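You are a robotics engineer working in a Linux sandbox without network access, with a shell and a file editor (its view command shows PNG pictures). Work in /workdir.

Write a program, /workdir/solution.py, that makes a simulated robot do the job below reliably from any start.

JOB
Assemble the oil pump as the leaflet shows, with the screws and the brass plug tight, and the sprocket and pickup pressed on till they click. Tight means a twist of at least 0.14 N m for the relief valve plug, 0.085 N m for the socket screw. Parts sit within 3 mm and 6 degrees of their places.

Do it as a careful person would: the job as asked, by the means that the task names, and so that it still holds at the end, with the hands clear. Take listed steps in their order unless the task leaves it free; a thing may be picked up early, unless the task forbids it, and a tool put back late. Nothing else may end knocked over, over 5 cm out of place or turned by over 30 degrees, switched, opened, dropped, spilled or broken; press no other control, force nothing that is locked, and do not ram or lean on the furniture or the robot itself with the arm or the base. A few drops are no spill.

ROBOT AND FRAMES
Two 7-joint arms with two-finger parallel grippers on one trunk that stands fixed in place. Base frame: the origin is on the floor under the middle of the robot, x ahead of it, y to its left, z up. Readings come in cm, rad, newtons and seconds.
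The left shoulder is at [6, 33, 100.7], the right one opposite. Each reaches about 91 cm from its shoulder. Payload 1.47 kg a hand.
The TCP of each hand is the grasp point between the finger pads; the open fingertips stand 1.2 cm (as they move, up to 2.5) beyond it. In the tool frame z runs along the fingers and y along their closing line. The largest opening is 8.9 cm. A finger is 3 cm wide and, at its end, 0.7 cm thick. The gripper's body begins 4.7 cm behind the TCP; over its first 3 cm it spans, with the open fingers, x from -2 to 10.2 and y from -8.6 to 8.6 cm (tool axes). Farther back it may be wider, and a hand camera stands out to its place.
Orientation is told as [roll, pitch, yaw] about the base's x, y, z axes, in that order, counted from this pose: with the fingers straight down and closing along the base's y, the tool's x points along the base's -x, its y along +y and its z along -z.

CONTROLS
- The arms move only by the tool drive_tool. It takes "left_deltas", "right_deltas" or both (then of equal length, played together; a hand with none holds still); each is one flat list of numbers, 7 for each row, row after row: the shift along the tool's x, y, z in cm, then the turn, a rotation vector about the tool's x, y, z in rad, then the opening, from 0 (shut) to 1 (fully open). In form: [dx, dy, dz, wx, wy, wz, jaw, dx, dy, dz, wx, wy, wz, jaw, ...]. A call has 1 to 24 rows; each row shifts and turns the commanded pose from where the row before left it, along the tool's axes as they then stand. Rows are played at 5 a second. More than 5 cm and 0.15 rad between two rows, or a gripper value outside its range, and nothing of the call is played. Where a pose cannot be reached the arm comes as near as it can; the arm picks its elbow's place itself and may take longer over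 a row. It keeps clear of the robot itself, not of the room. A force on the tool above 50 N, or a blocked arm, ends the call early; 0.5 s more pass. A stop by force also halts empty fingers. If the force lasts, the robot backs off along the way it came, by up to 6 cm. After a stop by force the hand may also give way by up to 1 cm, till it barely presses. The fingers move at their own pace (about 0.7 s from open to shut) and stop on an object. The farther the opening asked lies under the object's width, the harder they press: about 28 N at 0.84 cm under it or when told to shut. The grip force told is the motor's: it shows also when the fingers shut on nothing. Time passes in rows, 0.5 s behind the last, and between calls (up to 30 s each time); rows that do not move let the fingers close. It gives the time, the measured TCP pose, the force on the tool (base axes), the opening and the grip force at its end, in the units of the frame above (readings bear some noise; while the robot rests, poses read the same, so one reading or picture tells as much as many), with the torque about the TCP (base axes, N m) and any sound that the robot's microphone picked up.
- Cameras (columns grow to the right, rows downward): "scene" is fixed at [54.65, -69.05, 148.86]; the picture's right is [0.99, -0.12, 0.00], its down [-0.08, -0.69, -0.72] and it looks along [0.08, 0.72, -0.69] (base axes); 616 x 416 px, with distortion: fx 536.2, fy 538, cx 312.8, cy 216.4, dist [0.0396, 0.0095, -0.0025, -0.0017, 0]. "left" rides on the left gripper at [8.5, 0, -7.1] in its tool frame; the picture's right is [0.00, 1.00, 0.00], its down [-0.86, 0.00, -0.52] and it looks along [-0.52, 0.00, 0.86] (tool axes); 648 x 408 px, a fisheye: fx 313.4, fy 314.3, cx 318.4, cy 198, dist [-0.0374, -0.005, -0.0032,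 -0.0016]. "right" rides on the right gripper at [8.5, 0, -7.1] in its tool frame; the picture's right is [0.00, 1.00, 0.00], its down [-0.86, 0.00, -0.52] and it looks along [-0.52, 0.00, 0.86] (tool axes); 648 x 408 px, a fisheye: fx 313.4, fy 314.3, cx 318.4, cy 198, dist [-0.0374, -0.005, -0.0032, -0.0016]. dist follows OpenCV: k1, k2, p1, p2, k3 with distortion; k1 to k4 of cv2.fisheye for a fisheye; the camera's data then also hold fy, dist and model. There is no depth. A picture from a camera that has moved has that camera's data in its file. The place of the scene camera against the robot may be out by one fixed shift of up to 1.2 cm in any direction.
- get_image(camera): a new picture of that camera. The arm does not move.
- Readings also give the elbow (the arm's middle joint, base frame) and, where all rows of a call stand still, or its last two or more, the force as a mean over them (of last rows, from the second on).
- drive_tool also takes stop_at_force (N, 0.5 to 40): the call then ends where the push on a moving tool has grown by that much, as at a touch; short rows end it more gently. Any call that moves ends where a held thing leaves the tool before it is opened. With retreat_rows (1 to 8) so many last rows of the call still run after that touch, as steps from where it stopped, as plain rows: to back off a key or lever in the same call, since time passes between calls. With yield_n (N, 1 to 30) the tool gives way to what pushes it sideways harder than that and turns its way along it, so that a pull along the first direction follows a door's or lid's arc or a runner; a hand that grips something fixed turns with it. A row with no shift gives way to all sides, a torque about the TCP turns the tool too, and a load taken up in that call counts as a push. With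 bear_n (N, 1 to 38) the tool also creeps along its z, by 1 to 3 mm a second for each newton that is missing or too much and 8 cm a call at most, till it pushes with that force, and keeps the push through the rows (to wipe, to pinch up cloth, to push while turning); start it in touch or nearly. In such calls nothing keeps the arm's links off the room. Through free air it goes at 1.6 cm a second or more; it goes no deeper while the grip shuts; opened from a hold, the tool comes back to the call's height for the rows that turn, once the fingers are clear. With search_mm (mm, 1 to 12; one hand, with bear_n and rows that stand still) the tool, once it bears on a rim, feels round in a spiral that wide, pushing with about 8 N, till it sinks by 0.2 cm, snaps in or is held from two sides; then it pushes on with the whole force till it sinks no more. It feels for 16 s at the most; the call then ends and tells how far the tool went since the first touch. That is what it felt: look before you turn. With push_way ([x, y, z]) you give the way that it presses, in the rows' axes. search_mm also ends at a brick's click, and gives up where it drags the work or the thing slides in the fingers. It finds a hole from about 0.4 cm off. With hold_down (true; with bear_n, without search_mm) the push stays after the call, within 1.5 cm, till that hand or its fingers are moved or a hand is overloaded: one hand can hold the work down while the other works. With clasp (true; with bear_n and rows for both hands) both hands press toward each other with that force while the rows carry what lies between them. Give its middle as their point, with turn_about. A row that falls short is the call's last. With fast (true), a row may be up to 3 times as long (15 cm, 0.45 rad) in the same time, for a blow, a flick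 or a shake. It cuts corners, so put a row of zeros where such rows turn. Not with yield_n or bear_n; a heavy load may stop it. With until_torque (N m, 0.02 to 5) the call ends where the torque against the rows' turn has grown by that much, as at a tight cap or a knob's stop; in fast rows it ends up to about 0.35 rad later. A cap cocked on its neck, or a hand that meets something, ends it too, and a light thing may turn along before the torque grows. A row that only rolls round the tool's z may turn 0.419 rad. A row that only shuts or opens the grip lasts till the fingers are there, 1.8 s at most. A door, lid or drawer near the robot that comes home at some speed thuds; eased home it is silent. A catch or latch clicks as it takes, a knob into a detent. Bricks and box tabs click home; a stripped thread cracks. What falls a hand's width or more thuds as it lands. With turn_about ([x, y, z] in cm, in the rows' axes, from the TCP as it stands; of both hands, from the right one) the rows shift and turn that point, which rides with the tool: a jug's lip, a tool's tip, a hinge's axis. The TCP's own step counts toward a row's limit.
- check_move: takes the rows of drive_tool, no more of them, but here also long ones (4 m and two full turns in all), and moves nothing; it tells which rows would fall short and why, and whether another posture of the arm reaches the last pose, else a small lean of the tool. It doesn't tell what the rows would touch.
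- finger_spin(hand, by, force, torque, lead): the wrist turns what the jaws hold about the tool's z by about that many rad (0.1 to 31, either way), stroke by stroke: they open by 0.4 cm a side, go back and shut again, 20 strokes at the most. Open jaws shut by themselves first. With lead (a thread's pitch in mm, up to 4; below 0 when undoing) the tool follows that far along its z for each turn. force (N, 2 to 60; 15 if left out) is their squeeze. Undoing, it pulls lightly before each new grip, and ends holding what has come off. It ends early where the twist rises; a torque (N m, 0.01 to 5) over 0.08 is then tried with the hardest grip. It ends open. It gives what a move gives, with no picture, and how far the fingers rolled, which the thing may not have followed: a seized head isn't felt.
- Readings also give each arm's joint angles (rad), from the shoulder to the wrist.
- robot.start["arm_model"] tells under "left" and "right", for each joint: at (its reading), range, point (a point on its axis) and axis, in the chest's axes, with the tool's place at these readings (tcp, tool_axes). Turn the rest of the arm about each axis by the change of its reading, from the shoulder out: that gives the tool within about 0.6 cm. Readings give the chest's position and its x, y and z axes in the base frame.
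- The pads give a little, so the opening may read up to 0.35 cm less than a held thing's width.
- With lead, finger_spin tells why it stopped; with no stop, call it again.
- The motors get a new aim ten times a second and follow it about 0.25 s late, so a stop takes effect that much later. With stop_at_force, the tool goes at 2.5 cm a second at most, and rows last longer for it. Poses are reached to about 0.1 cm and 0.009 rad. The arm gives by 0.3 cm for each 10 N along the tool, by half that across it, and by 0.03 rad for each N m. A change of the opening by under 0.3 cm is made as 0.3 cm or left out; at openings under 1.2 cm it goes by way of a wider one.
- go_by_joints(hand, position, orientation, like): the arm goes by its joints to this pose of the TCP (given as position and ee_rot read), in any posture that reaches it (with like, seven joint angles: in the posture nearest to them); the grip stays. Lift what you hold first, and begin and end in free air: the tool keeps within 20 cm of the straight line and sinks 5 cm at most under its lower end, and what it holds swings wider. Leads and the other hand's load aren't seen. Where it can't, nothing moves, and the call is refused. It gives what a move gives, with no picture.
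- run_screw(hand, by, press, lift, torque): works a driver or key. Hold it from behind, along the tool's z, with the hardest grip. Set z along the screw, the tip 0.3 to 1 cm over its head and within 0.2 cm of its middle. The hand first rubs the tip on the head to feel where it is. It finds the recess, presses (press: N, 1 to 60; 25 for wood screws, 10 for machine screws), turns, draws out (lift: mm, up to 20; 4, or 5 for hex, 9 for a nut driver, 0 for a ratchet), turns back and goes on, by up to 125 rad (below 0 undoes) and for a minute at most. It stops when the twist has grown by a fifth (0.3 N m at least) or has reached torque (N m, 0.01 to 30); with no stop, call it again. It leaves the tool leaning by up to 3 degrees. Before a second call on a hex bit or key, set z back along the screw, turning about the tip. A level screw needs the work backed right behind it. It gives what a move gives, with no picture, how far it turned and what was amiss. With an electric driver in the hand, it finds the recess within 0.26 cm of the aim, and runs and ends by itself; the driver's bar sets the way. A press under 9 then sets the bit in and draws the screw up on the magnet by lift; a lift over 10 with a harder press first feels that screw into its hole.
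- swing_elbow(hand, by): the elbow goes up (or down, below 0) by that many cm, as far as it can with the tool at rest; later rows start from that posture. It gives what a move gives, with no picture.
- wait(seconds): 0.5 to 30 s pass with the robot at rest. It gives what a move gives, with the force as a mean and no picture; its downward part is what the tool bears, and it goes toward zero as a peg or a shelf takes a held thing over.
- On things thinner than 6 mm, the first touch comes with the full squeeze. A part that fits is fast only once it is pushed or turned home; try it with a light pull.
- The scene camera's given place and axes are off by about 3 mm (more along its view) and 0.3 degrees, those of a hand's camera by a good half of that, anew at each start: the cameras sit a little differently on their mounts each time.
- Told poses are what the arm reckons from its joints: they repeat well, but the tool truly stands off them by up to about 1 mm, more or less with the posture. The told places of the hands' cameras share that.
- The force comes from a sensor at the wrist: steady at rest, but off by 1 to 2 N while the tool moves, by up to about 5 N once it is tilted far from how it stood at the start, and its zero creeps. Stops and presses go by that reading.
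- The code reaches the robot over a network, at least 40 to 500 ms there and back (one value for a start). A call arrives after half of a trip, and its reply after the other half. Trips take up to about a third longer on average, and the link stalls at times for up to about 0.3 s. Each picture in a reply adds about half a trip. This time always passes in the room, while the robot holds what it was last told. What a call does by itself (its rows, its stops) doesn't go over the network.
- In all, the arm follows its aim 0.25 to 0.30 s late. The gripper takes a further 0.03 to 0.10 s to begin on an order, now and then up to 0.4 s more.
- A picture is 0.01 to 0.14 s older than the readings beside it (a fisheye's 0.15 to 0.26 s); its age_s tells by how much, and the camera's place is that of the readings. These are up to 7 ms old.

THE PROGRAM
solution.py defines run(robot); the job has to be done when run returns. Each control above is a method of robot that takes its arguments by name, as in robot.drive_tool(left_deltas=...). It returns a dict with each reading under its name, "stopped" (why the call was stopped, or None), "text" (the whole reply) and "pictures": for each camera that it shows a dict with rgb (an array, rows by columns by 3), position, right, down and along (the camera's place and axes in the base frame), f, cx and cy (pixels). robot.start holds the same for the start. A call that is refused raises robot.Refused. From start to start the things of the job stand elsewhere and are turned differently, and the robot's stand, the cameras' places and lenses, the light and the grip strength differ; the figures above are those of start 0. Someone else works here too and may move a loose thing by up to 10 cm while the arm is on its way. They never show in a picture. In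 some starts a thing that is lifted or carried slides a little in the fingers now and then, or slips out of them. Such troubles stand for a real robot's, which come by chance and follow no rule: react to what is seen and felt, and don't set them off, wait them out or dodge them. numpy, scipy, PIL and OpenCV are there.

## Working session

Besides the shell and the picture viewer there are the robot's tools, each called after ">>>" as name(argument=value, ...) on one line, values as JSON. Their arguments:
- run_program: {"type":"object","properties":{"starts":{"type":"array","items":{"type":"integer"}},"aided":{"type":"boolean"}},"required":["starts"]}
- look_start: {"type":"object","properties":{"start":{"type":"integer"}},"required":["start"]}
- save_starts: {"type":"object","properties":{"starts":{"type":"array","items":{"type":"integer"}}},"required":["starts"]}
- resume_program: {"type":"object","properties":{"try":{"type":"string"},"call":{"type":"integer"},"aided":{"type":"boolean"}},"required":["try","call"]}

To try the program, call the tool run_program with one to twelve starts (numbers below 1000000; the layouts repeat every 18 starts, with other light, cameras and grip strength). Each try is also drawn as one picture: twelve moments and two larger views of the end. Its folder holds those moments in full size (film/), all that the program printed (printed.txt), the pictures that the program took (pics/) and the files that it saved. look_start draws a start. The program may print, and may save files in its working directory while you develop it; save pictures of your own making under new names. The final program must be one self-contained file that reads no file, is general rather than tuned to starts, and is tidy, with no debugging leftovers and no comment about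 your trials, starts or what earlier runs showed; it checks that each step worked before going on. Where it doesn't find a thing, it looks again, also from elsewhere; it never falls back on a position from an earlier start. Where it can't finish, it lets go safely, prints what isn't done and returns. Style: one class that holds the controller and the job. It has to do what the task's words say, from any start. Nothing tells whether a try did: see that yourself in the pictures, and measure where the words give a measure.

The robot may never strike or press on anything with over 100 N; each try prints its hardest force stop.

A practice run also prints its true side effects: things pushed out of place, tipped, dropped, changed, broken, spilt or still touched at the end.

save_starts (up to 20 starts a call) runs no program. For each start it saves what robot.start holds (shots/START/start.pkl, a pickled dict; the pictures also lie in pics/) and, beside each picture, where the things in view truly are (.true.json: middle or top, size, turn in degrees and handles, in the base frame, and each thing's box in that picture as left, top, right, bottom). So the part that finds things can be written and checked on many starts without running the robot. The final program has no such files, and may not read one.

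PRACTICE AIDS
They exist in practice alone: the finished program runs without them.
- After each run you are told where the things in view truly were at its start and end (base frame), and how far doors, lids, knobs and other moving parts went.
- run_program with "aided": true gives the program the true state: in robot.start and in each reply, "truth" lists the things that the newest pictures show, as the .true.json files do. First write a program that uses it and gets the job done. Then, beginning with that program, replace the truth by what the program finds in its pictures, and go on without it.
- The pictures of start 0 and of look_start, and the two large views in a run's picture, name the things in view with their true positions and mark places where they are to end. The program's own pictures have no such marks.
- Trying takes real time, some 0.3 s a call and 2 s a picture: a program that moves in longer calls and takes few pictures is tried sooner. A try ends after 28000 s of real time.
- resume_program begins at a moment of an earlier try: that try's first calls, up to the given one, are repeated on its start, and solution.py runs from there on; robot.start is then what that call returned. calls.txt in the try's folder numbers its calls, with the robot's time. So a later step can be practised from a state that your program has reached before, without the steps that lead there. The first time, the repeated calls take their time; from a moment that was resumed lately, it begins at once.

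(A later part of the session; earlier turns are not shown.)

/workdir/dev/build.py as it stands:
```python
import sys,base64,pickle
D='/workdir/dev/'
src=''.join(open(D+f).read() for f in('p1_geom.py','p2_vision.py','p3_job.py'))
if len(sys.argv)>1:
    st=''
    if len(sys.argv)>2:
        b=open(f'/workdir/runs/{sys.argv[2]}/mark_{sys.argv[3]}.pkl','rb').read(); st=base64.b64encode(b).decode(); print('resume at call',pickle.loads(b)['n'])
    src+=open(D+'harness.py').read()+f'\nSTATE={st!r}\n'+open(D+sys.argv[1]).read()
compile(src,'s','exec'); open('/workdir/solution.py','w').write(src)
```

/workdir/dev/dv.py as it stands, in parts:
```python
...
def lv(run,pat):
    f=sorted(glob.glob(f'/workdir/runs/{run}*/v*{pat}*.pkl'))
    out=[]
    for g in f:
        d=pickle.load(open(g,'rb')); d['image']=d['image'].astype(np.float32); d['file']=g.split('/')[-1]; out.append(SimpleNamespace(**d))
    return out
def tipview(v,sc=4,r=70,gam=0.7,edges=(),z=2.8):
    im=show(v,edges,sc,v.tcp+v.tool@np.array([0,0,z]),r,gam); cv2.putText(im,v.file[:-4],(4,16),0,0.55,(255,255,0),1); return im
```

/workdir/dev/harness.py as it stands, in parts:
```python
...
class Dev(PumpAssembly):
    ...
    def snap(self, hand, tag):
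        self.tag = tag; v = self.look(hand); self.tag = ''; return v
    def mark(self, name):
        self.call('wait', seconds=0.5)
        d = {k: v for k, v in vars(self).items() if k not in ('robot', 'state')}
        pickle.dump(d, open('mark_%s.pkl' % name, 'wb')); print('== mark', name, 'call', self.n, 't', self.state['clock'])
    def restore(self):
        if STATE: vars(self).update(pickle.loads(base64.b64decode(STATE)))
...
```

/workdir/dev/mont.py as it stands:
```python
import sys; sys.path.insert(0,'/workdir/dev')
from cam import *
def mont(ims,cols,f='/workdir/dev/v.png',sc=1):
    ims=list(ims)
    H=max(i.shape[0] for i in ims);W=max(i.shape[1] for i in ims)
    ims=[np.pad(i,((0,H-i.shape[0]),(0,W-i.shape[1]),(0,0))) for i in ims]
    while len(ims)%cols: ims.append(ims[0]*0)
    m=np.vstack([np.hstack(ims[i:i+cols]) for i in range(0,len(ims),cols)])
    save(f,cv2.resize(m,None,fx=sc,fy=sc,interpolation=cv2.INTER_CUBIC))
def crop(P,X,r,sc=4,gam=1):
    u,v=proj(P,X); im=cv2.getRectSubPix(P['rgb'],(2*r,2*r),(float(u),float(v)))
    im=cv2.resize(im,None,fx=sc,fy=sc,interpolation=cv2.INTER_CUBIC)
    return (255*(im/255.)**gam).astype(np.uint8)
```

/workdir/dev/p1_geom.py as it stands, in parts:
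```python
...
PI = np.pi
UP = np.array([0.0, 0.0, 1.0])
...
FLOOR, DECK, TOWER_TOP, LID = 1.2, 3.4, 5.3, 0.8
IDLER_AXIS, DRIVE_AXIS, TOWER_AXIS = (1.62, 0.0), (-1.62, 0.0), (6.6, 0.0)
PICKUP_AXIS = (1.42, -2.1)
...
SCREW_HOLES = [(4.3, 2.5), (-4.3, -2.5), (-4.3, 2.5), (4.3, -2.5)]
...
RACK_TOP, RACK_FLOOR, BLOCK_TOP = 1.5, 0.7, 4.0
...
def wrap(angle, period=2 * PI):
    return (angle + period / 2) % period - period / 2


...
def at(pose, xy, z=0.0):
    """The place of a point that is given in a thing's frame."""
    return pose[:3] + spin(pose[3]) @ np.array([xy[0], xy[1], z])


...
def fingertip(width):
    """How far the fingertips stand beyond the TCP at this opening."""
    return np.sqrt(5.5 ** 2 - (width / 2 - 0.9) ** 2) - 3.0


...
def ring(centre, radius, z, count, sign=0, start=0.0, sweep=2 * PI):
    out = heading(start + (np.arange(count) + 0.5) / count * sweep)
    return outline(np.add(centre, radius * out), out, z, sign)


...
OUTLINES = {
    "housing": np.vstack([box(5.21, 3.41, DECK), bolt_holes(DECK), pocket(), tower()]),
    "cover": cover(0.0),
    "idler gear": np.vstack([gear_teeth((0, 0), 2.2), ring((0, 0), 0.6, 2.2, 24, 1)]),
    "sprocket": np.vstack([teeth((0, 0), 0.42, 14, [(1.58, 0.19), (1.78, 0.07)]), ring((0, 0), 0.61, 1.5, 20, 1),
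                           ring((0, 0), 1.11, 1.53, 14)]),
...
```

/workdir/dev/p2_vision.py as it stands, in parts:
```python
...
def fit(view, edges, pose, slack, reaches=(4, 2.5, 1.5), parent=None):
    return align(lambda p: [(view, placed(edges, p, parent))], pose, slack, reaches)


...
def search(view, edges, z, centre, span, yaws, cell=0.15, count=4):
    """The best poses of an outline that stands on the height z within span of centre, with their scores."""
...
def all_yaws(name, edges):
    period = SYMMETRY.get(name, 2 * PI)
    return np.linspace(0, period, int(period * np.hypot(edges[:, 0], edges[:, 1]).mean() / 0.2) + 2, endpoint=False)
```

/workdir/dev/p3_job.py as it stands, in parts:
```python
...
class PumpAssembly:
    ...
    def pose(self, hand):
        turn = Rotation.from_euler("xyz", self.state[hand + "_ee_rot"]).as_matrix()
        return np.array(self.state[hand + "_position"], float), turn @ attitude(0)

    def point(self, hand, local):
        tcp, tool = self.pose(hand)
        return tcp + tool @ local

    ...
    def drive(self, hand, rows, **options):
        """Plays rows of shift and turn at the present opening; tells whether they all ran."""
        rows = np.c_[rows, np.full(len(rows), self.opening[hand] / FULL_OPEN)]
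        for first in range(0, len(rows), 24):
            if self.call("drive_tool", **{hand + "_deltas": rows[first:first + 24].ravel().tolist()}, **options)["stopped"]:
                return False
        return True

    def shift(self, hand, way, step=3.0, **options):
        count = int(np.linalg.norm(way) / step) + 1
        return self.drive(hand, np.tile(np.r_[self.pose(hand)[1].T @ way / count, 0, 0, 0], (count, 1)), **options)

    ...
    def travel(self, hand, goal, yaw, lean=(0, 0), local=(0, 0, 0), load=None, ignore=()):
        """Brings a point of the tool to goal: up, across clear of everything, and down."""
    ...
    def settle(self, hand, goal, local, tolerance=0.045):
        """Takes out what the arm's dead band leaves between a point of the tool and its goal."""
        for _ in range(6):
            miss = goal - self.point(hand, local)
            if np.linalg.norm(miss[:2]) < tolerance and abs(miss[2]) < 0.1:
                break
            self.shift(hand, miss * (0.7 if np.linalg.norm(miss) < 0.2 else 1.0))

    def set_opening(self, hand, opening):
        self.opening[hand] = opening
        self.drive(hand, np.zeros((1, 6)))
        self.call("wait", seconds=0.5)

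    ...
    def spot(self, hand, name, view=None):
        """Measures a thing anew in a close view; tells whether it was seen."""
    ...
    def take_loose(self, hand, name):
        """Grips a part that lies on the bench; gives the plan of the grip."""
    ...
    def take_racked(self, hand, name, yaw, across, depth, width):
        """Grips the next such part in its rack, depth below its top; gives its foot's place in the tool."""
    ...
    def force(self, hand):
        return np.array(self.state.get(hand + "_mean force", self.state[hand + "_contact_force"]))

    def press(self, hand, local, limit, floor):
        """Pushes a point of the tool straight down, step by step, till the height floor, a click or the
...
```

View /workdir/dev/v.png

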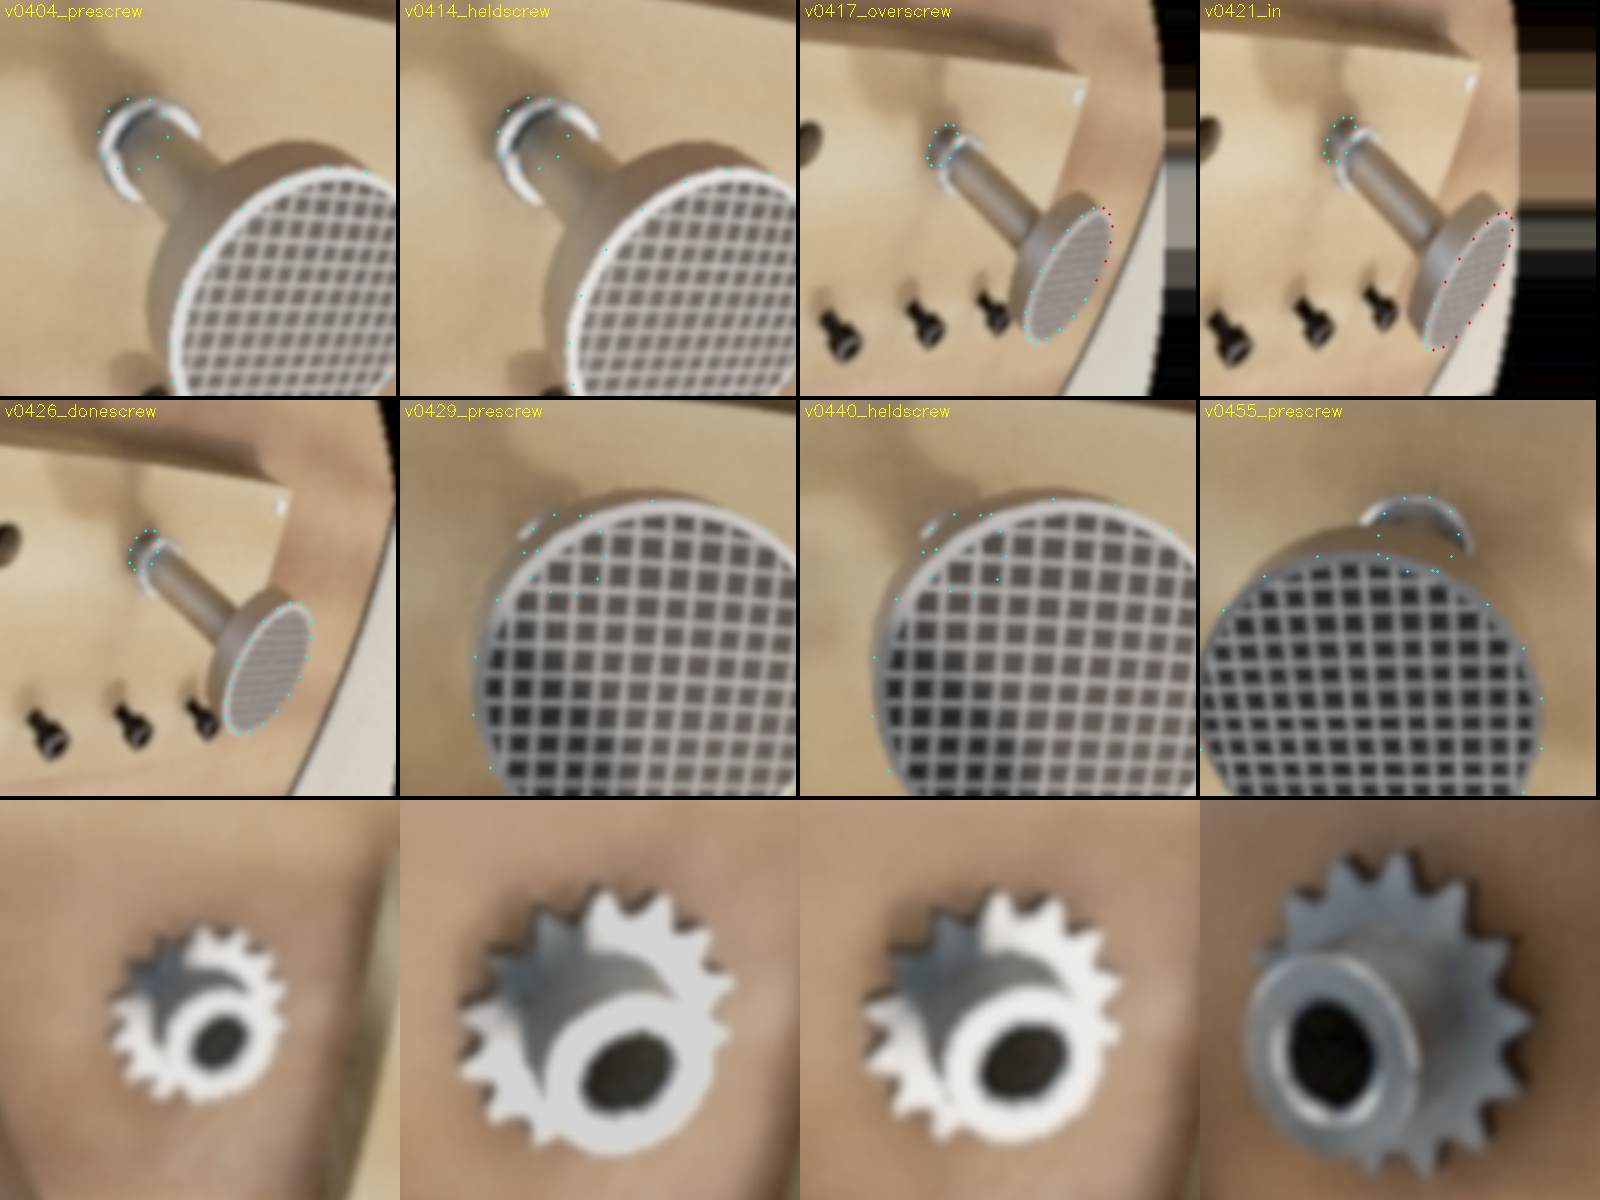

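```bash
cd /workdir/dev && cat > e9.py <<'E'
def run(robot):
    j=Dev(robot)
    j.restore()
    h='right'; tip=np.array([-0.05,-0.03,10.6]); H=j.where['housing'].copy()
    def rel(): return j.point(h,tip)-at(H,hole,DECK+LID)
    def rolls(angles,**o): return j.drive(h,np.outer(angles,[0,0,0,0,0,1]),turn_about=list(tip),**o)
    def roll(a):
        n=int(abs(a)/0.4)+1
        return rolls([a/n]*n)
    def log(w): print('  ',w,rel(),'F',j.force(h),'Tz',j.state[h+'_wrist_torque'][2],'j7',j.state[h+'_joint angles'][6],'t',j.state['clock'])
    def tighten():
        for k in range(14):
            rolls([0.06,0,0]); print(j.state[h+'_wrist_torque'][2],end=' ')
            if j.state[h+'_wrist_torque'][2]>=0.16: break
        rolls([-0.08]); log('tight'); j.shift(h,1.5*UP,0.3); log('out')
    hole=SCREW_HOLES[0]; tighten()
    for hole in SCREW_HOLES[1:]:
        j.travel(h,at(H,hole,DECK+LID+1.7),-PI,local=tip,load=tip[None],ignore=['key']); j.tag='keyover'; j.spot(h,'housing'); 
        if abs(wrap(j.where['housing'][3]-H[3]))<0.3: H=j.where['housing'].copy()
        j.where['housing']=H
        top=1.2
        for k in range(11):
            roll(-2.62-j.state[h+'_joint angles'][6] if k==0 else -5*PI/3)
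            j.settle(h,at(H,hole,DECK+LID+top+0.15),tip,0.06)
            ok=rolls([0]*4+[0.15]*8+[(5*PI/3-1.2)/10]*10,bear_n=4,until_torque=0.06); log('turned')
            if not ok: break
            z=rel()[2]
            j.shift(h,0.9*UP,0.3)
            top=min(top,z+0.4)
        tighten()
    j.mark('tight')
    K=np.array([75.548,-26.446,74.069,0.002]); j.where['key block']=K
    j.travel(h,at(K,(0,-3),6),-PI/2,local=tip,load=tip[None],ignore=['key']); v=j.snap(h,'block')
    K,s=fit(v,np.vstack([OUTLINES['key block'],ring((0,0),0.3,BLOCK_TOP,12,1)]),K,[1,1,.2,.2]); print(K,s)
    j.travel(h,at(K,(0,0),4.3),-PI/2,local=tip,load=tip[None],ignore=['key','key block']); j.settle(h,at(K,(0,0),4.3),tip,0.06); j.snap(h,'overblock')
    j.shift(h,-3.8*UP,0.2,stop_at_force=4); print(j.point(h,tip)-K[:3])
    if j.point(h,tip)[2]-K[2]>3:
        j.drive(h,np.zeros((3,6)),bear_n=5,search_mm=3); print(j.point(h,tip)-K[:3])
    j.set_opening(h,3); j.shift(h,4*UP); j.mark('keyback')
    p=j.take_loose(h,'sprocket'); tcp,tool=j.pose(h); l=(j.where['sprocket'][:3]-tcp)@tool*[1,0,1]; print(l)
    j.shift(h,2*UP); j.snap(h,'heldsprocket')
    j.travel(h,at(H,DRIVE_AXIS,8.2),-PI,local=l,load=ring((0,0),1.9,0,8)[:,:3]+l,ignore=['sprocket']); j.tag='oversprocket'; j.spot(h,'housing')
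    if abs(wrap(j.where['housing'][3]-H[3]))<0.3: H=j.where['housing'].copy()
    j.where['housing']=H
    j.settle(h,at(H,DRIVE_AXIS,7.7),l,0.05); j.mark('oversprocket')
    j.shift(h,-1.6*UP,0.1,stop_at_force=6); print(j.point(h,l)-at(H,DRIVE_AXIS)); j.snap(h,'onshaft')
    j.press(h,l,14,H[2]+6.0); print(j.point(h,l)-at(H,DRIVE_AXIS))
    j.set_opening(h,3.2); j.shift(h,3*UP); j.snap(h,'leftsprocket'); j.fitted.append('sprocket')
    j.set_opening(h,0); l=np.array([0,0,fingertip(0)]); j.shift(h,at(H,DRIVE_AXIS,9.3)-j.point(h,l)); j.mark('beforepress')
    j.shift(h,-2*UP,0.1,stop_at_force=4); print(j.point(h,l)-at(H,DRIVE_AXIS))
    print(j.press(h,l,46,H[2]+7.0)); j.shift(h,3*UP); j.snap(h,'pressed'); j.mark('sprocket')
    l=j.take_racked(h,'pickup',-PI,0,0.75,3.4)
    j.travel(h,at(H,PICKUP_AXIS,6.0),-PI,local=l,load=np.vstack([l,ring((0,0),1.7,-5.6,8)[:,:3]+l]),ignore=['pickup']); j.tag='overpickup'; j.spot(h,'housing')
    if abs(wrap(j.where['housing'][3]-H[3]))<0.3: H=j.where['housing'].copy()
    j.where['housing']=H
    j.settle(h,at(H,PICKUP_AXIS,5.3),l,0.05); j.mark('overpickup')
    j.shift(h,-1.6*UP,0.1,stop_at_force=6); print(j.point(h,l)-at(H,PICKUP_AXIS)); j.snap(h,'inboss')
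    j.press(h,l,14,H[2]+3.5); print(j.point(h,l)-at(H,PICKUP_AXIS))
    j.set_opening(h,4.3); j.shift(h,3*UP); j.snap(h,'leftpickup'); j.fitted.append('pickup')
    j.set_opening(h,0); l=np.array([0,0,fingertip(0)]); j.shift(h,at(H,PICKUP_AXIS,12)-j.point(h,l)); j.mark('beforepress2')
    j.shift(h,-2*UP,0.1,stop_at_force=4); print(j.point(h,l)-at(H,PICKUP_AXIS))
    print(j.press(h,l,46,H[2]+9.0)); j.shift(h,4*UP); j.snap(h,'pressed'); j.mark('pickup')
E
python3 build.py e9.py 021_start4 snug
```

```text
resume at call 600
```

>>> resume_program(try="021_start4", call=600)

```text
start 4: the program ran to its end; ended at 1403 s after 292 calls; force stops 0; side effects: none; picture: runs/022_start4/film.png
truly, at the start (base frame, cm): pump housing middle [74.3, -2.7, 76.7], turned -114.0 degrees; dowel pin middle [59.0, 23.0, 75.9], turned -90.0 degrees; dowel pin middle [59.0, 19.0, 75.9], turned -90.0 degrees; idler spindle middle [59.0, 14.5, 76.2], turned -90.0 degrees; idler gear middle [64.7, 5.0, 75.1], turned -96.0 degrees; drive gear middle [64.0, 14.5, 78.2], turned -90.0 degrees; relief plunger middle [64.0, 22.9, 75.6], turned -84.0 degrees; relief spring middle [64.0, 19.0, 75.8], turned -90.0 degrees; pump cover middle [77.3, 24.7, 75.3], turned -75.0 degrees; socket screw middle [58.9, -18.1, 75.8], turned -90.0 degrees; socket screw middle [58.9, -21.7, 75.8], turned -90.0 degrees; socket screw middle [58.9, -25.3, 75.8], turned -90.0 degrees; socket screw middle [58.9, -28.9, 75.8], turned -90.0 degrees; relief valve plug middle [63.9, -18.7, 75.8], turned -90.0 degrees; drive sprocket middle [64.3, -3.2, 74.8], turned -121.0 degrees; oil pickup middle [63.9, -23.9, 77.9], turned -90.0 degrees
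truly, at the end (base frame, cm): pump housing middle [59.9, -2.3, 76.7], turned -92.0 degrees; dowel pin middle [60.1, 3.5, 78.0], turned -88.0 degrees; dowel pin middle [59.8, -5.3, 77.9], turned -83.0 degrees; drive gear middle [60.0, 0.7, 77.9], turned -74.0 degrees; pump cover middle [59.9, -0.9, 78.7], turned -92.0 degrees; socket screw middle [62.3, -5.3, 77.7], turned -108.0 degrees; socket screw middle [57.6, 3.5, 77.7], turned -122.0 degrees; socket screw middle [62.6, 3.3, 77.7], turned -110.0 degrees; socket screw middle [57.3, -5.1, 77.7], turned -111.0 degrees; relief valve plug middle [59.7, -7.5, 79.7], turned -150.0 degrees; drive sprocket middle [60.0, 0.7, 81.0], turned 128.0 degrees; oil pickup middle [57.8, -2.2, 80.8], turned -91.0 degrees; t-handle hex key middle [75.3, -26.7, 79.7], turned -90.0 degrees; yellow scrap tray middle [72.5, 45.5, 75.5], turned -90.0 degrees; pad pin middle [59.0, 60.7, 75.9], turned 0.0 degrees; pad pin middle [63.1, 60.7, 75.9], turned 180.0 degrees
 0.005, 3.14]
      press [0.055 0.005 0.886] [-1.19 -1.19  4.89] [-0.002, 0.002, 3.138]
      press [ 0.042 -0.013  0.877] [ 0.05 -0.22  7.08] [-0.003, 0.005, 3.138]
      press [ 0.047 -0.003  0.877] [-0.17 -0.2  10.16] [-0.003, 0.003, 3.138]
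      press [0.05  0.    0.876] [-0.55 -0.3  13.59] [0.0, 0.0, -3.138]
      press [0.045 0.005 0.876] [-1.17 -0.68 17.47] [-0.002, 0.002, -3.138]
      press [ 0.037 -0.008  0.877] [ 1.93  0.49 21.14] [-0.005, 0.007, 3.135]
      press [ 0.037 -0.005  0.877] [ 0.04 -0.19 26.09] [-0.002, 0.003, 3.14]
False
== mark sprocket call 839 t 1338.4
spot screw rack 1.0 [ 61.523 -23.464  74.016   0.001] 0.99
   gripped pickup[-0.004  0.     8.144] z 82.88 w 3.4 F [0.8, -0.1, 0.3] T [-0.03, 0.13, 0.01]
spot housing 1.0 [59.891 -0.818 73.957  4.681] 0.51
spot housing 11.0 [59.891 -0.819 73.953  4.681] 0.49
== mark overpickup call 857 t 1359.4
[-0.028 -0.001  3.849]
      press [0.    0.    0.349] [ 0.75  0.09 -0.34] [-0.001, -0.007, 3.138]
      press [0.036 0.038 0.319] [-0.02 -0.13  2.68] [-0.002, -0.005, 3.138]
      press [0.034 0.038 0.309] [-0.39 -0.31  5.48] [-0.002, -0.004, 3.138]
      press [0.041 0.015 0.308] [0.05 0.15 7.52] [0.002, -0.002, 3.14]
      press [0.043 0.044 0.299] [-0.26 -0.18 11.31] [-0.004, -0.003, 3.14]
      press [0.043 0.044 0.299] [-1.39 -0.78 14.27] [-0.004, -0.003, 3.14]
[-0.004  0.03   3.819]
== mark beforepress2 call 875 t 1380.1
   [876 1385s] drive_tool stopped in row 21 (right hand): touch 
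[-0.018  0.02  10.217]
      press [0.    0.    1.217] [0.9 0.3 0.6] [0.0, -0.009, 3.14]
      press [0.03  0.015 1.207] [ 0.07 -0.25  3.27] [-0.002, -0.009, 3.14]
      press [0.017 0.005 1.197] [-0.2  -0.3   5.78] [-0.002, -0.006, 3.14]
      press [ 0.002 -0.     1.187] [-0.52 -0.42  9.55] [-0.004, -0.004, 3.14]
      press [ 0.017 -0.     1.187] [-0.06 -0.11 12.69] [0.0, -0.006, 3.14]
      press [0.007 0.005 1.177] [-0.82 -0.35 16.67] [-0.002, -0.006, 3.14]
      press [-0.018 -0.018  1.177] [-0.47  0.01 21.26] [-0.005, 0.0, 3.14]
      press [ 0.005 -0.025  1.167] [ 0.32  0.1  25.74] [-0.002, -0.003, 3.141]
   [884 1394s] drive_tool  {'heard': 'snap'}
      press [-0.028 -0.     1.047] [-0.22 -0.26 30.13] [-0.004, 0.0, 3.141]
      press [-0.023 -0.     1.047] [ 0.   -0.07 35.17] [-0.004, -0.002, 3.141]
      press [-0.028 -0.005  1.047] [ 0.16  0.27 41.15] [-0.002, -0.004, 3.142]
      press [-0.02  -0.01   1.047] [-1.14 -0.33 46.42] [0.004, -0.005, 3.135]
False
== mark pickup call 892 t 1402.5
```

```bash
cd /workdir/runs/022_start4; cut -c1-150 printed.txt | grep -v '^ *turned' | head -80; grep turned printed.txt | cut -c1-70
```

```text
0.01 0.0 0.13 0.17    tight [-0.046 -0.021  0.25 ] F [0.6 0.2 0. ] Tz 0.01 j7 -0.719 t 918.7
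   out [-0.026 -0.012  1.77 ] F [ 0.3  0.3 -0.5] Tz 0.0 j7 -0.73 t 920.5
spot housing 1.0 [59.916 -0.815 73.988  4.691] 0.57
   [650 1018s] drive_tool stopped in row 16 (right hand): the torque grew by the amount asked; the commanded pose is now the measured one 
0.0 0.01 0.11 0.13 0.17    tight [0.026 0.044 0.164] F [ 0.9  1.4 -0.3] Tz 0.01 j7 -0.304 t 1025.3
   out [-0.015 -0.004  1.674] F [ 0.5  0.4 -0.1] Tz 0.01 j7 -0.311 t 1027.1
spot housing 1.0 [59.929 -0.802 73.999  4.67 ] 0.5
spot housing 11.0 [59.928 -0.801 73.996  4.671] 0.5
   [695 1120s] drive_tool stopped in row 22 (right hand): the torque grew by the amount asked; the commanded pose is now the measured one 
0.0 0.01 0.14 0.15 0.19    tight [0.011 0.043 0.174] F [ 0.6  0.1 -0.1] Tz 0.0 j7 2.386 t 1126.2
   out [0.021 0.053 1.734] F [ 0.3  0.1 -0.6] Tz 0.0 j7 2.391 t 1128.0
spot housing 1.0 [59.855 -0.814 73.98   4.68 ] 0.54
spot housing 11.0 [59.856 -0.814 73.984  4.681] 0.54
   [744 1225s] drive_tool stopped in row 15 (right hand): the torque grew by the amount asked; the commanded pose is now the measured one 
0.01 0.01 0.13 0.16    tight [-0.114  0.011  0.123] F [1.  0.2 0.2] Tz 0.0 j7 -0.634 t 1230.8
   out [-0.071  0.001  1.663] F [ 0.7  0.1 -0.6] Tz 0.0 j7 -0.635 t 1232.5
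== mark tight call 751 t 1233.6
[ 75.517 -26.42   74.097   0.001] 0.9125
[0.021 0.03  0.493]
== mark keyback call 765 t 1250.2
spot sprocket 1.0 [ 62.496 -12.351  73.984   0.133] 0.74
plan sprocket -67.0 [-0.  0.] 1.2
took sprocket 2.21 [1.3, 0.1, 0.7]
[ 0.057 -0.     3.046]
spot housing 1.0 [59.881 -0.813 73.983  4.679] 0.48
spot housing 11.0 [59.881 -0.812 73.983  4.679] 0.47
== mark oversprocket call 781 t 1269.2
   [782 1272s] drive_tool stopped in row 12 (right hand): touch 
[0.027 0.049 7.156]
      press [0.    0.    1.156] [ 0.14 -0.18  0.27] [0.0, 0.0, -3.142]
      press [-0.08  -0.06   0.906] [0.54 0.5  0.19] [0.0, 0.0, -3.142]
      press [-0.07  -0.07   0.816] [ 0.87  0.24 -0.38] [0.0, 0.0, -3.142]
      press [0.    0.    0.776] [-0.8  -0.77  2.65] [0.0, 0.0, -3.142]
      press [-0.08  -0.08   0.326] [ 0.45  1.59 -0.06] [0.0, 0.0, -3.14]
      press [-0.081 -0.074  0.306] [0.53 1.48 2.61] [-0.002, 0.003, -3.142]
      press [-0.055 -0.064  0.297] [-0.35  0.8   5.65] [-0.002, 0.005, -3.142]
      press [-0.059 -0.07   0.277] [-0.41  1.07  7.65] [0.0, 0.007, -3.141]
      press [-0.06  -0.064  0.266] [ 0.7   0.64 11.11] [-0.002, 0.0, 3.141]
      press [-0.066 -0.072  0.266] [-0.74 -0.14 13.9 ] [0.004, -0.002, 3.14]
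[-0.043 -0.025  6.276]
== mark beforepress call 803 t 1293.3
   [804 1297s] drive_tool stopped in row 17 (right hand): touch 
[-0.01   0.035  8.006]
      press [0.    0.    1.006] [ 0.7 -0.1  0.6] [0.0, 0.0, 3.14]
      press [0.01  0.012 1.006] [-0.1  -0.65  3.1 ] [-0.001, 0.0, 3.14]
      press [0.007 0.015 0.997] [ 0.09 -0.5   5.36] [-0.002, 0.003, 3.14]
      press [0.002 0.012 0.997] [ 0.5  -0.22  8.61] [-0.005, 0.005, 3.14]
      press [0.015 0.02  0.986] [-0.08 -0.5  11.83] [0.0, 0.002, 3.14]
      press [-0.003 -0.     0.987] [ 1.43  0.61 14.99] [-0.004, 0.007, 3.14]
      press [0.005 0.005 0.986] [-0.4  -0.41 19.05] [0.002, 0.002, 3.142]
      press [0.007 0.005 0.967] [ 0.27  0.2  23.25] [-0.002, 0.007, 3.141]
   [812 1307s] drive_tool  {'heard': 'snap'}
      press [-0.01  -0.008  0.846] [-0.87 -0.48 27.33] [-0.001, 0.0, -3.141]
      press [-0.01  -0.003  0.847] [ 0.38  0.28 32.65] [-0.003, 0.004, 3.136]
      press [-0.015  0.002  0.847] [ 0.8   0.73 38.22] [-0.005, 0.006, 3.136]
   [815 1311s] drive_tool stopped in row 3 (right hand): the arm was blocked; the commanded pose is now the measured one 
      press [0.017 0.022 0.857] [ 0.97 -0.09 45.2 ] [-0.005, 0.007, -3.14]
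      press [0.015 0.01  0.846] [-0.52  0.16  2.69] [0.0, -0.002, -3.14]
      press [0.015 0.007 0.847] [-0.37 -0.21  6.18] [-0.003, 0.002, 3.135]
      press [0.01  0.005 0.846] [0.09 0.24 8.15] [-0.002, 0.0, -3.141]
      press [0.002 0.01  0.847] [ 0.33  0.5  11.58] [-0.004, 0.005, -3.142]
      press [0.007 0.005 0.847] [ 0.38  0.42 14.93] [-0.002, 0.003, -3.142]
      press [0.002 0.01  0.847] [-0.58 -0.21 20.08] [-0.004, 0.005, -3.142]
      press [0.015 0.015 0.846] [-2.05 -1.02 24.95] [-0.002, 0.002, 3.135]
      press [0.007 0.007 0.847] [ 1.24  0.34 28.53] [-0.003, 0.007, 3.14]
      press [0.002 0.007 0.847] [ 0.38 -0.14 34.62] [-0.003, 0.005, 3.14]
      press [0.012 0.015 0.847] [-0.19 -0.36 40.45] [-0.002, 0.005, 3.14]
   [826 1324s] drive_tool stopped in row 3 (right hand): the arm was blocked; the commanded pose is now the measured one 
      press [-0.028 -0.053  0.877] [ 1.09  0.48 44.76] [-0.003, 0.005, 3.14]
      press [0.055 0.005 0.886] [-1.19 -1.19  4.89] [-0.002, 0.002, 3.138]
      press [ 0.042 -0.013  0.877] [ 0.05 -0.22  7.08] [-0.003, 0.005, 3.138]
      press [ 0.047 -0.003  0.877] [-0.17 -0.2  10.16] [-0.003, 0.003, 3.138]
      press [0.05  0.    0.876] [-0.55 -0.3  13.59] [0.0, 0.0, -3.138]
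      press [0.045 0.005 0.876] [-1.17 -0.68 17.47] [-0.002, 0.002, -3.138]
      press [ 0.037 -0.008  0.877] [ 1.93  0.49 21.14] [-0.005, 0.007, 3.135]
      press [ 0.037 -0.005  0.877] [ 0.04 -0.19 26.09] [-0.002, 0.003, 3.14]
False
== mark sprocket call 839 t 1338.4
spot screw rack 1.0 [ 61.523 -23.464  74.016   0.001] 0.99
   gripped pickup[-0.004  0.     8.144] z 82.88 w 3.4 F [0.8, -0.1, 0.3] T [-0.03, 0.13, 0.01]
   turned [0.02  0.037 0.702] F [-0.5  1.   2.1] Tz 0.0 j7 2.496 t 937
   turned [0.039 0.062 0.622] F [ 0.1 -0.2  2.3] Tz 0.0 j7 2.496 t 951
   turned [0.042 0.039 0.562] F [-0.3  0.2  3.8] Tz 0.02 j7 2.496 t 96
   turned [0.024 0.047 0.452] F [0.2 0.3 2.8] Tz 0.01 j7 2.487 t 975.0
   turned [0.01  0.027 0.392] F [0.1 0.  2.3] Tz -0.01 j7 2.489 t 987.
   turned [0.031 0.041 0.302] F [-0.3  0.6  4. ] Tz 0.02 j7 2.489 t 99
   turned [0.029 0.049 0.192] F [-0.3  0.5  3.3] Tz 0.01 j7 2.484 t 10
   turned [0.073 0.074 0.193] F [1.  0.5 0.1] Tz -0.1 j7 -0.515 t 1018
   turned [0.101 0.047 0.734] F [ 1.8 -0.4  2.7] Tz 0.01 j7 2.498 t 10
   turned [0.079 0.03  0.644] F [2.1 0.3 3.8] Tz 0.01 j7 2.494 t 1051.
   turned [-0.004  0.054  0.573] F [0.2 0.6 2.9] Tz 0.02 j7 2.491 t 10
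   turned [0.029 0.065 0.483] F [-0.6  0.4  2.9] Tz 0.01 j7 2.484 t 10
   turned [0.026 0.049 0.413] F [-0.7  0.9  3.5] Tz 0.01 j7 2.478 t 10
   turned [0.008 0.041 0.324] F [0.3 0.3 3.3] Tz 0.01 j7 2.477 t 1095.
   turned [0.036 0.031 0.243] F [-0.5  0.   3.4] Tz 0.01 j7 2.478 t 11
   turned [0.01  0.056 0.184] F [1.  1.1 1.4] Tz -0.12 j7 2.178 t 1119
   turned [-0.057  0.077  0.642] F [-0.4  0.7  2.8] Tz 0.0 j7 2.513 t 
   turned [-0.067  0.107  0.552] F [-1.2  0.5  4. ] Tz 0.01 j7 2.52 t 
   turned [-0.044  0.104  0.493] F [-1.2  0.1  3.5] Tz 0.01 j7 2.527 t
   turned [-0.041  0.085  0.422] F [-1.2  0.7  4.3] Tz 0.0 j7 2.532 t 
   turned [-0.016  0.085  0.333] F [-1.5  1.1  3.2] Tz 0.01 j7 2.529 t
   turned [-0.022  0.085  0.232] F [-0.7  0.9  2.7] Tz -0.01 j7 2.529 
   turned [-0.026  0.066  0.163] F [-1.2  0.7  3.8] Tz 0.02 j7 2.524 t
   turned [-0.108  0.003  0.123] F [ 0.6 -0.1 -0.1] Tz -0.11 j7 -0.778
```

View /workdir/runs/022_start4/film.png

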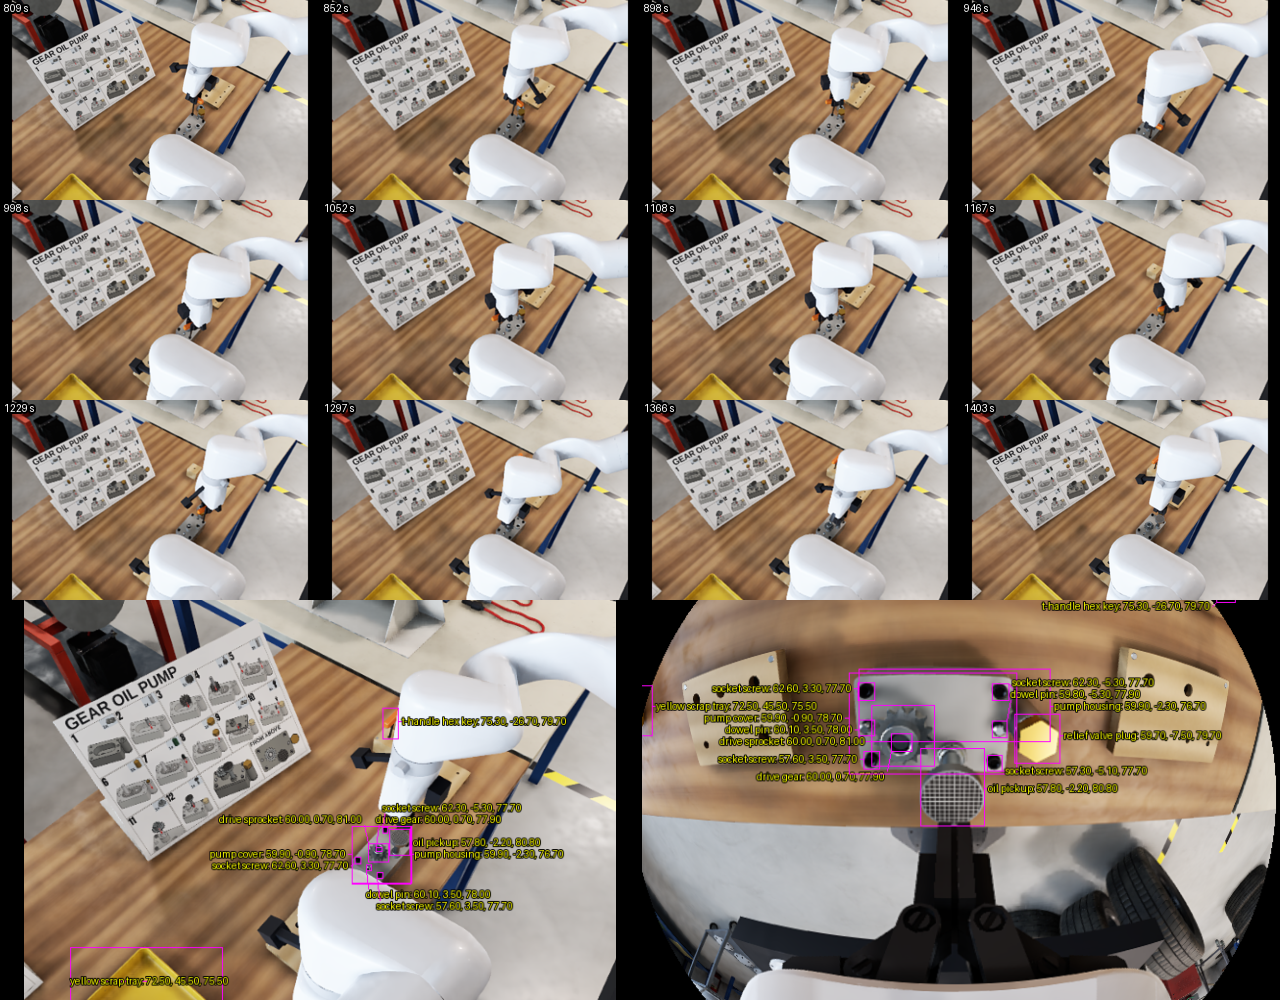

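```bash
cd /workdir/dev
grep -h "spot cover" ../runs/017*/printed.txt; nproc; cat > t.py <<'E'
from dv import *
from multiprocessing import Pool
vs=[v for r in('009','013','017','018','022') for v in lv(r,'')][::3]
def job(i):
    v=vs[i]; out=[]
    for name in('housing','cover','idler gear','sprocket'):
        e=OUTLINES[name]; c=v.tcp+[2,0,0]
        res=[]
        for pose,score in search(v,e,74,c,11,all_yaws(name,e),0.15,3):
            p,s=fit(v,e,pose,[1,1,0,.2]); d=np.linalg.norm(p[:2]-v.where[name][:2]); res.append((name,d<1,round(score,2),round(s,2),p[:2].round(1).tolist(),v.file))
        out+=res
    return out
with Pool(6) as P: R=sum(P.map(job,range(len(vs))),[])
for name in('housing','cover','idler gear','sprocket'):
    print(name)
    print(' true',[(r[2],r[3]) for r in R if r[0]==name and r[1]])
    print(' false',[r[2:5] for r in sorted([r for r in R if r[0]==name and not r[1]],key=lambda r:-r[2]*r[3])[:9]])
E
time python3 t.py
```

```text
spot cover 1.0 [78.038 24.021 73.643  4.952] 0.03
spot cover 11.0 [73.985 19.532 74.146  5.041] 0.96
spot cover 1.0 [74.01  19.434 74.039  5.039] 0.94
spot cover 1.0 [74.021 19.434 74.058  5.038] 0.91
2
housing
 true [(0.6, np.float64(0.75)), (0.54, np.float64(0.56)), (0.81, np.float64(0.4)), (0.31, np.float64(0.18)), (0.84, np.float64(0.37)), (0.88, np.float64(0.93)), (0.59, np.float64(0.78)), (0.59, np.float64(0.58)), (0.79, np.float64(0.86)), (0.38, np.float64(0.58)), (0.6, np.float64(0.85)), (0.38, np.float64(0.21)), (0.24, np.float64(0.27)), (0.23, np.float64(0.13)), (0.25, np.float64(0.17)), (0.24, np.float64(0.18)), (0.42, np.float64(0.24)), (0.28, np.float64(0.22)), (0.33, np.float64(0.19))]
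 false [(0.32, np.float64(0.22), [73.9, 19.5]), (0.28, np.float64(0.25), [60.0, -1.9]), (0.25, np.float64(0.28), [59.9, -2.0]), (0.35, np.float64(0.2), [62.7, -0.6]), (0.26, np.float64(0.26), [72.3, -2.2]), (0.24, np.float64(0.28), [60.4, 7.8]), (0.29, np.float64(0.22), [58.5, -1.0]), (0.25, np.float64(0.25), [73.6, -0.9]), (0.27, np.float64(0.23), [58.5, -1.0])]
cover
 true [(0.31, np.float64(0.97)), (0.34, np.float64(0.21)), (0.39, np.float64(0.9)), (0.2, np.float64(0.07))]
 false [(0.54, np.float64(0.88), [73.9, 19.5]), (0.29, np.float64(0.28), [75.0, 21.8]), (0.31, np.float64(0.25), [60.3, -0.8]), (0.31, np.float64(0.25), [59.2, -0.6]), (0.29, np.float64(0.26), [76.5, 28.0]), (0.37, np.float64(0.2), [74.9, 24.3]), (0.27, np.float64(0.26), [76.1, 22.7]), (0.23, np.float64(0.3), [62.8, -20.9]), (0.23, np.float64(0.3), [60.9, -27.6])]
idler gear
 true [(0.67, np.float64(0.98)), (0.69, np.float64(0.85)), (0.79, np.float64(0.83)), (0.37, np.float64(0.98)), (0.38, np.float64(0.98)), (0.66, np.float64(0.99))]
 false [(0.57, np.float64(0.4), [59.9, 0.8]), (0.65, np.float64(0.33), [59.9, -2.6]), (0.41, np.float64(0.37), [60.0, 0.7]), (0.32, np.float64(0.47), [64.0, 15.5]), (0.37, np.float64(0.38), [64.0, 23.6]), (0.36, np.float64(0.39), [60.0, -3.0]), (0.41, np.float64(0.33), [62.4, -11.1]), (0.45, np.float64(0.29), [64.6, 13.6]), (0.33, np.float64(0.37), [59.0, 15.0])]
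sprocket
 true [(0.8, np.float64(0.84)), (0.61, np.float64(0.69)), (0.36, np.float64(0.93)), (0.51, np.float64(0.65)), (0.74, np.float64(0.63)), (0.7, np.float64(0.79)), (0.79, np.float64(0.77))]
 false [(0.35, np.float64(0.56), [64.0, 14.5]), (0.44, np.float64(0.43), [69.9, 9.0]), (0.45, np.float64(0.39), [64.9, 5.4]), (0.55, np.float64(0.31), [75.1, -2.0]), (0.39, np.float64(0.43), [70.2, 9.2]), (0.36, np.float64(0.44), [75.7, 23.0]), (0.44, np.float64(0.35), [55.4, -3.8]), (0.38, np.float64(0.4), [75.6, 23.1]), (0.41, np.float64(0.37), [69.8, 9.6])]
real	0m23.080s
user	0m41.756s
sys	0m1.423s
```

```bash
cd /workdir/dev && cat > t.py <<'E'
from dv import *
vs=lv('013','over')+lv('015','overplug')+lv('018','overscrew')[:2]+lv('022','oversp')+lv('022','overpick')
mont([tipview(v,3,66,0.7,z=3.2) for v in vs][:12],4)
E
python3 t.py
```

```text
(no output)
```

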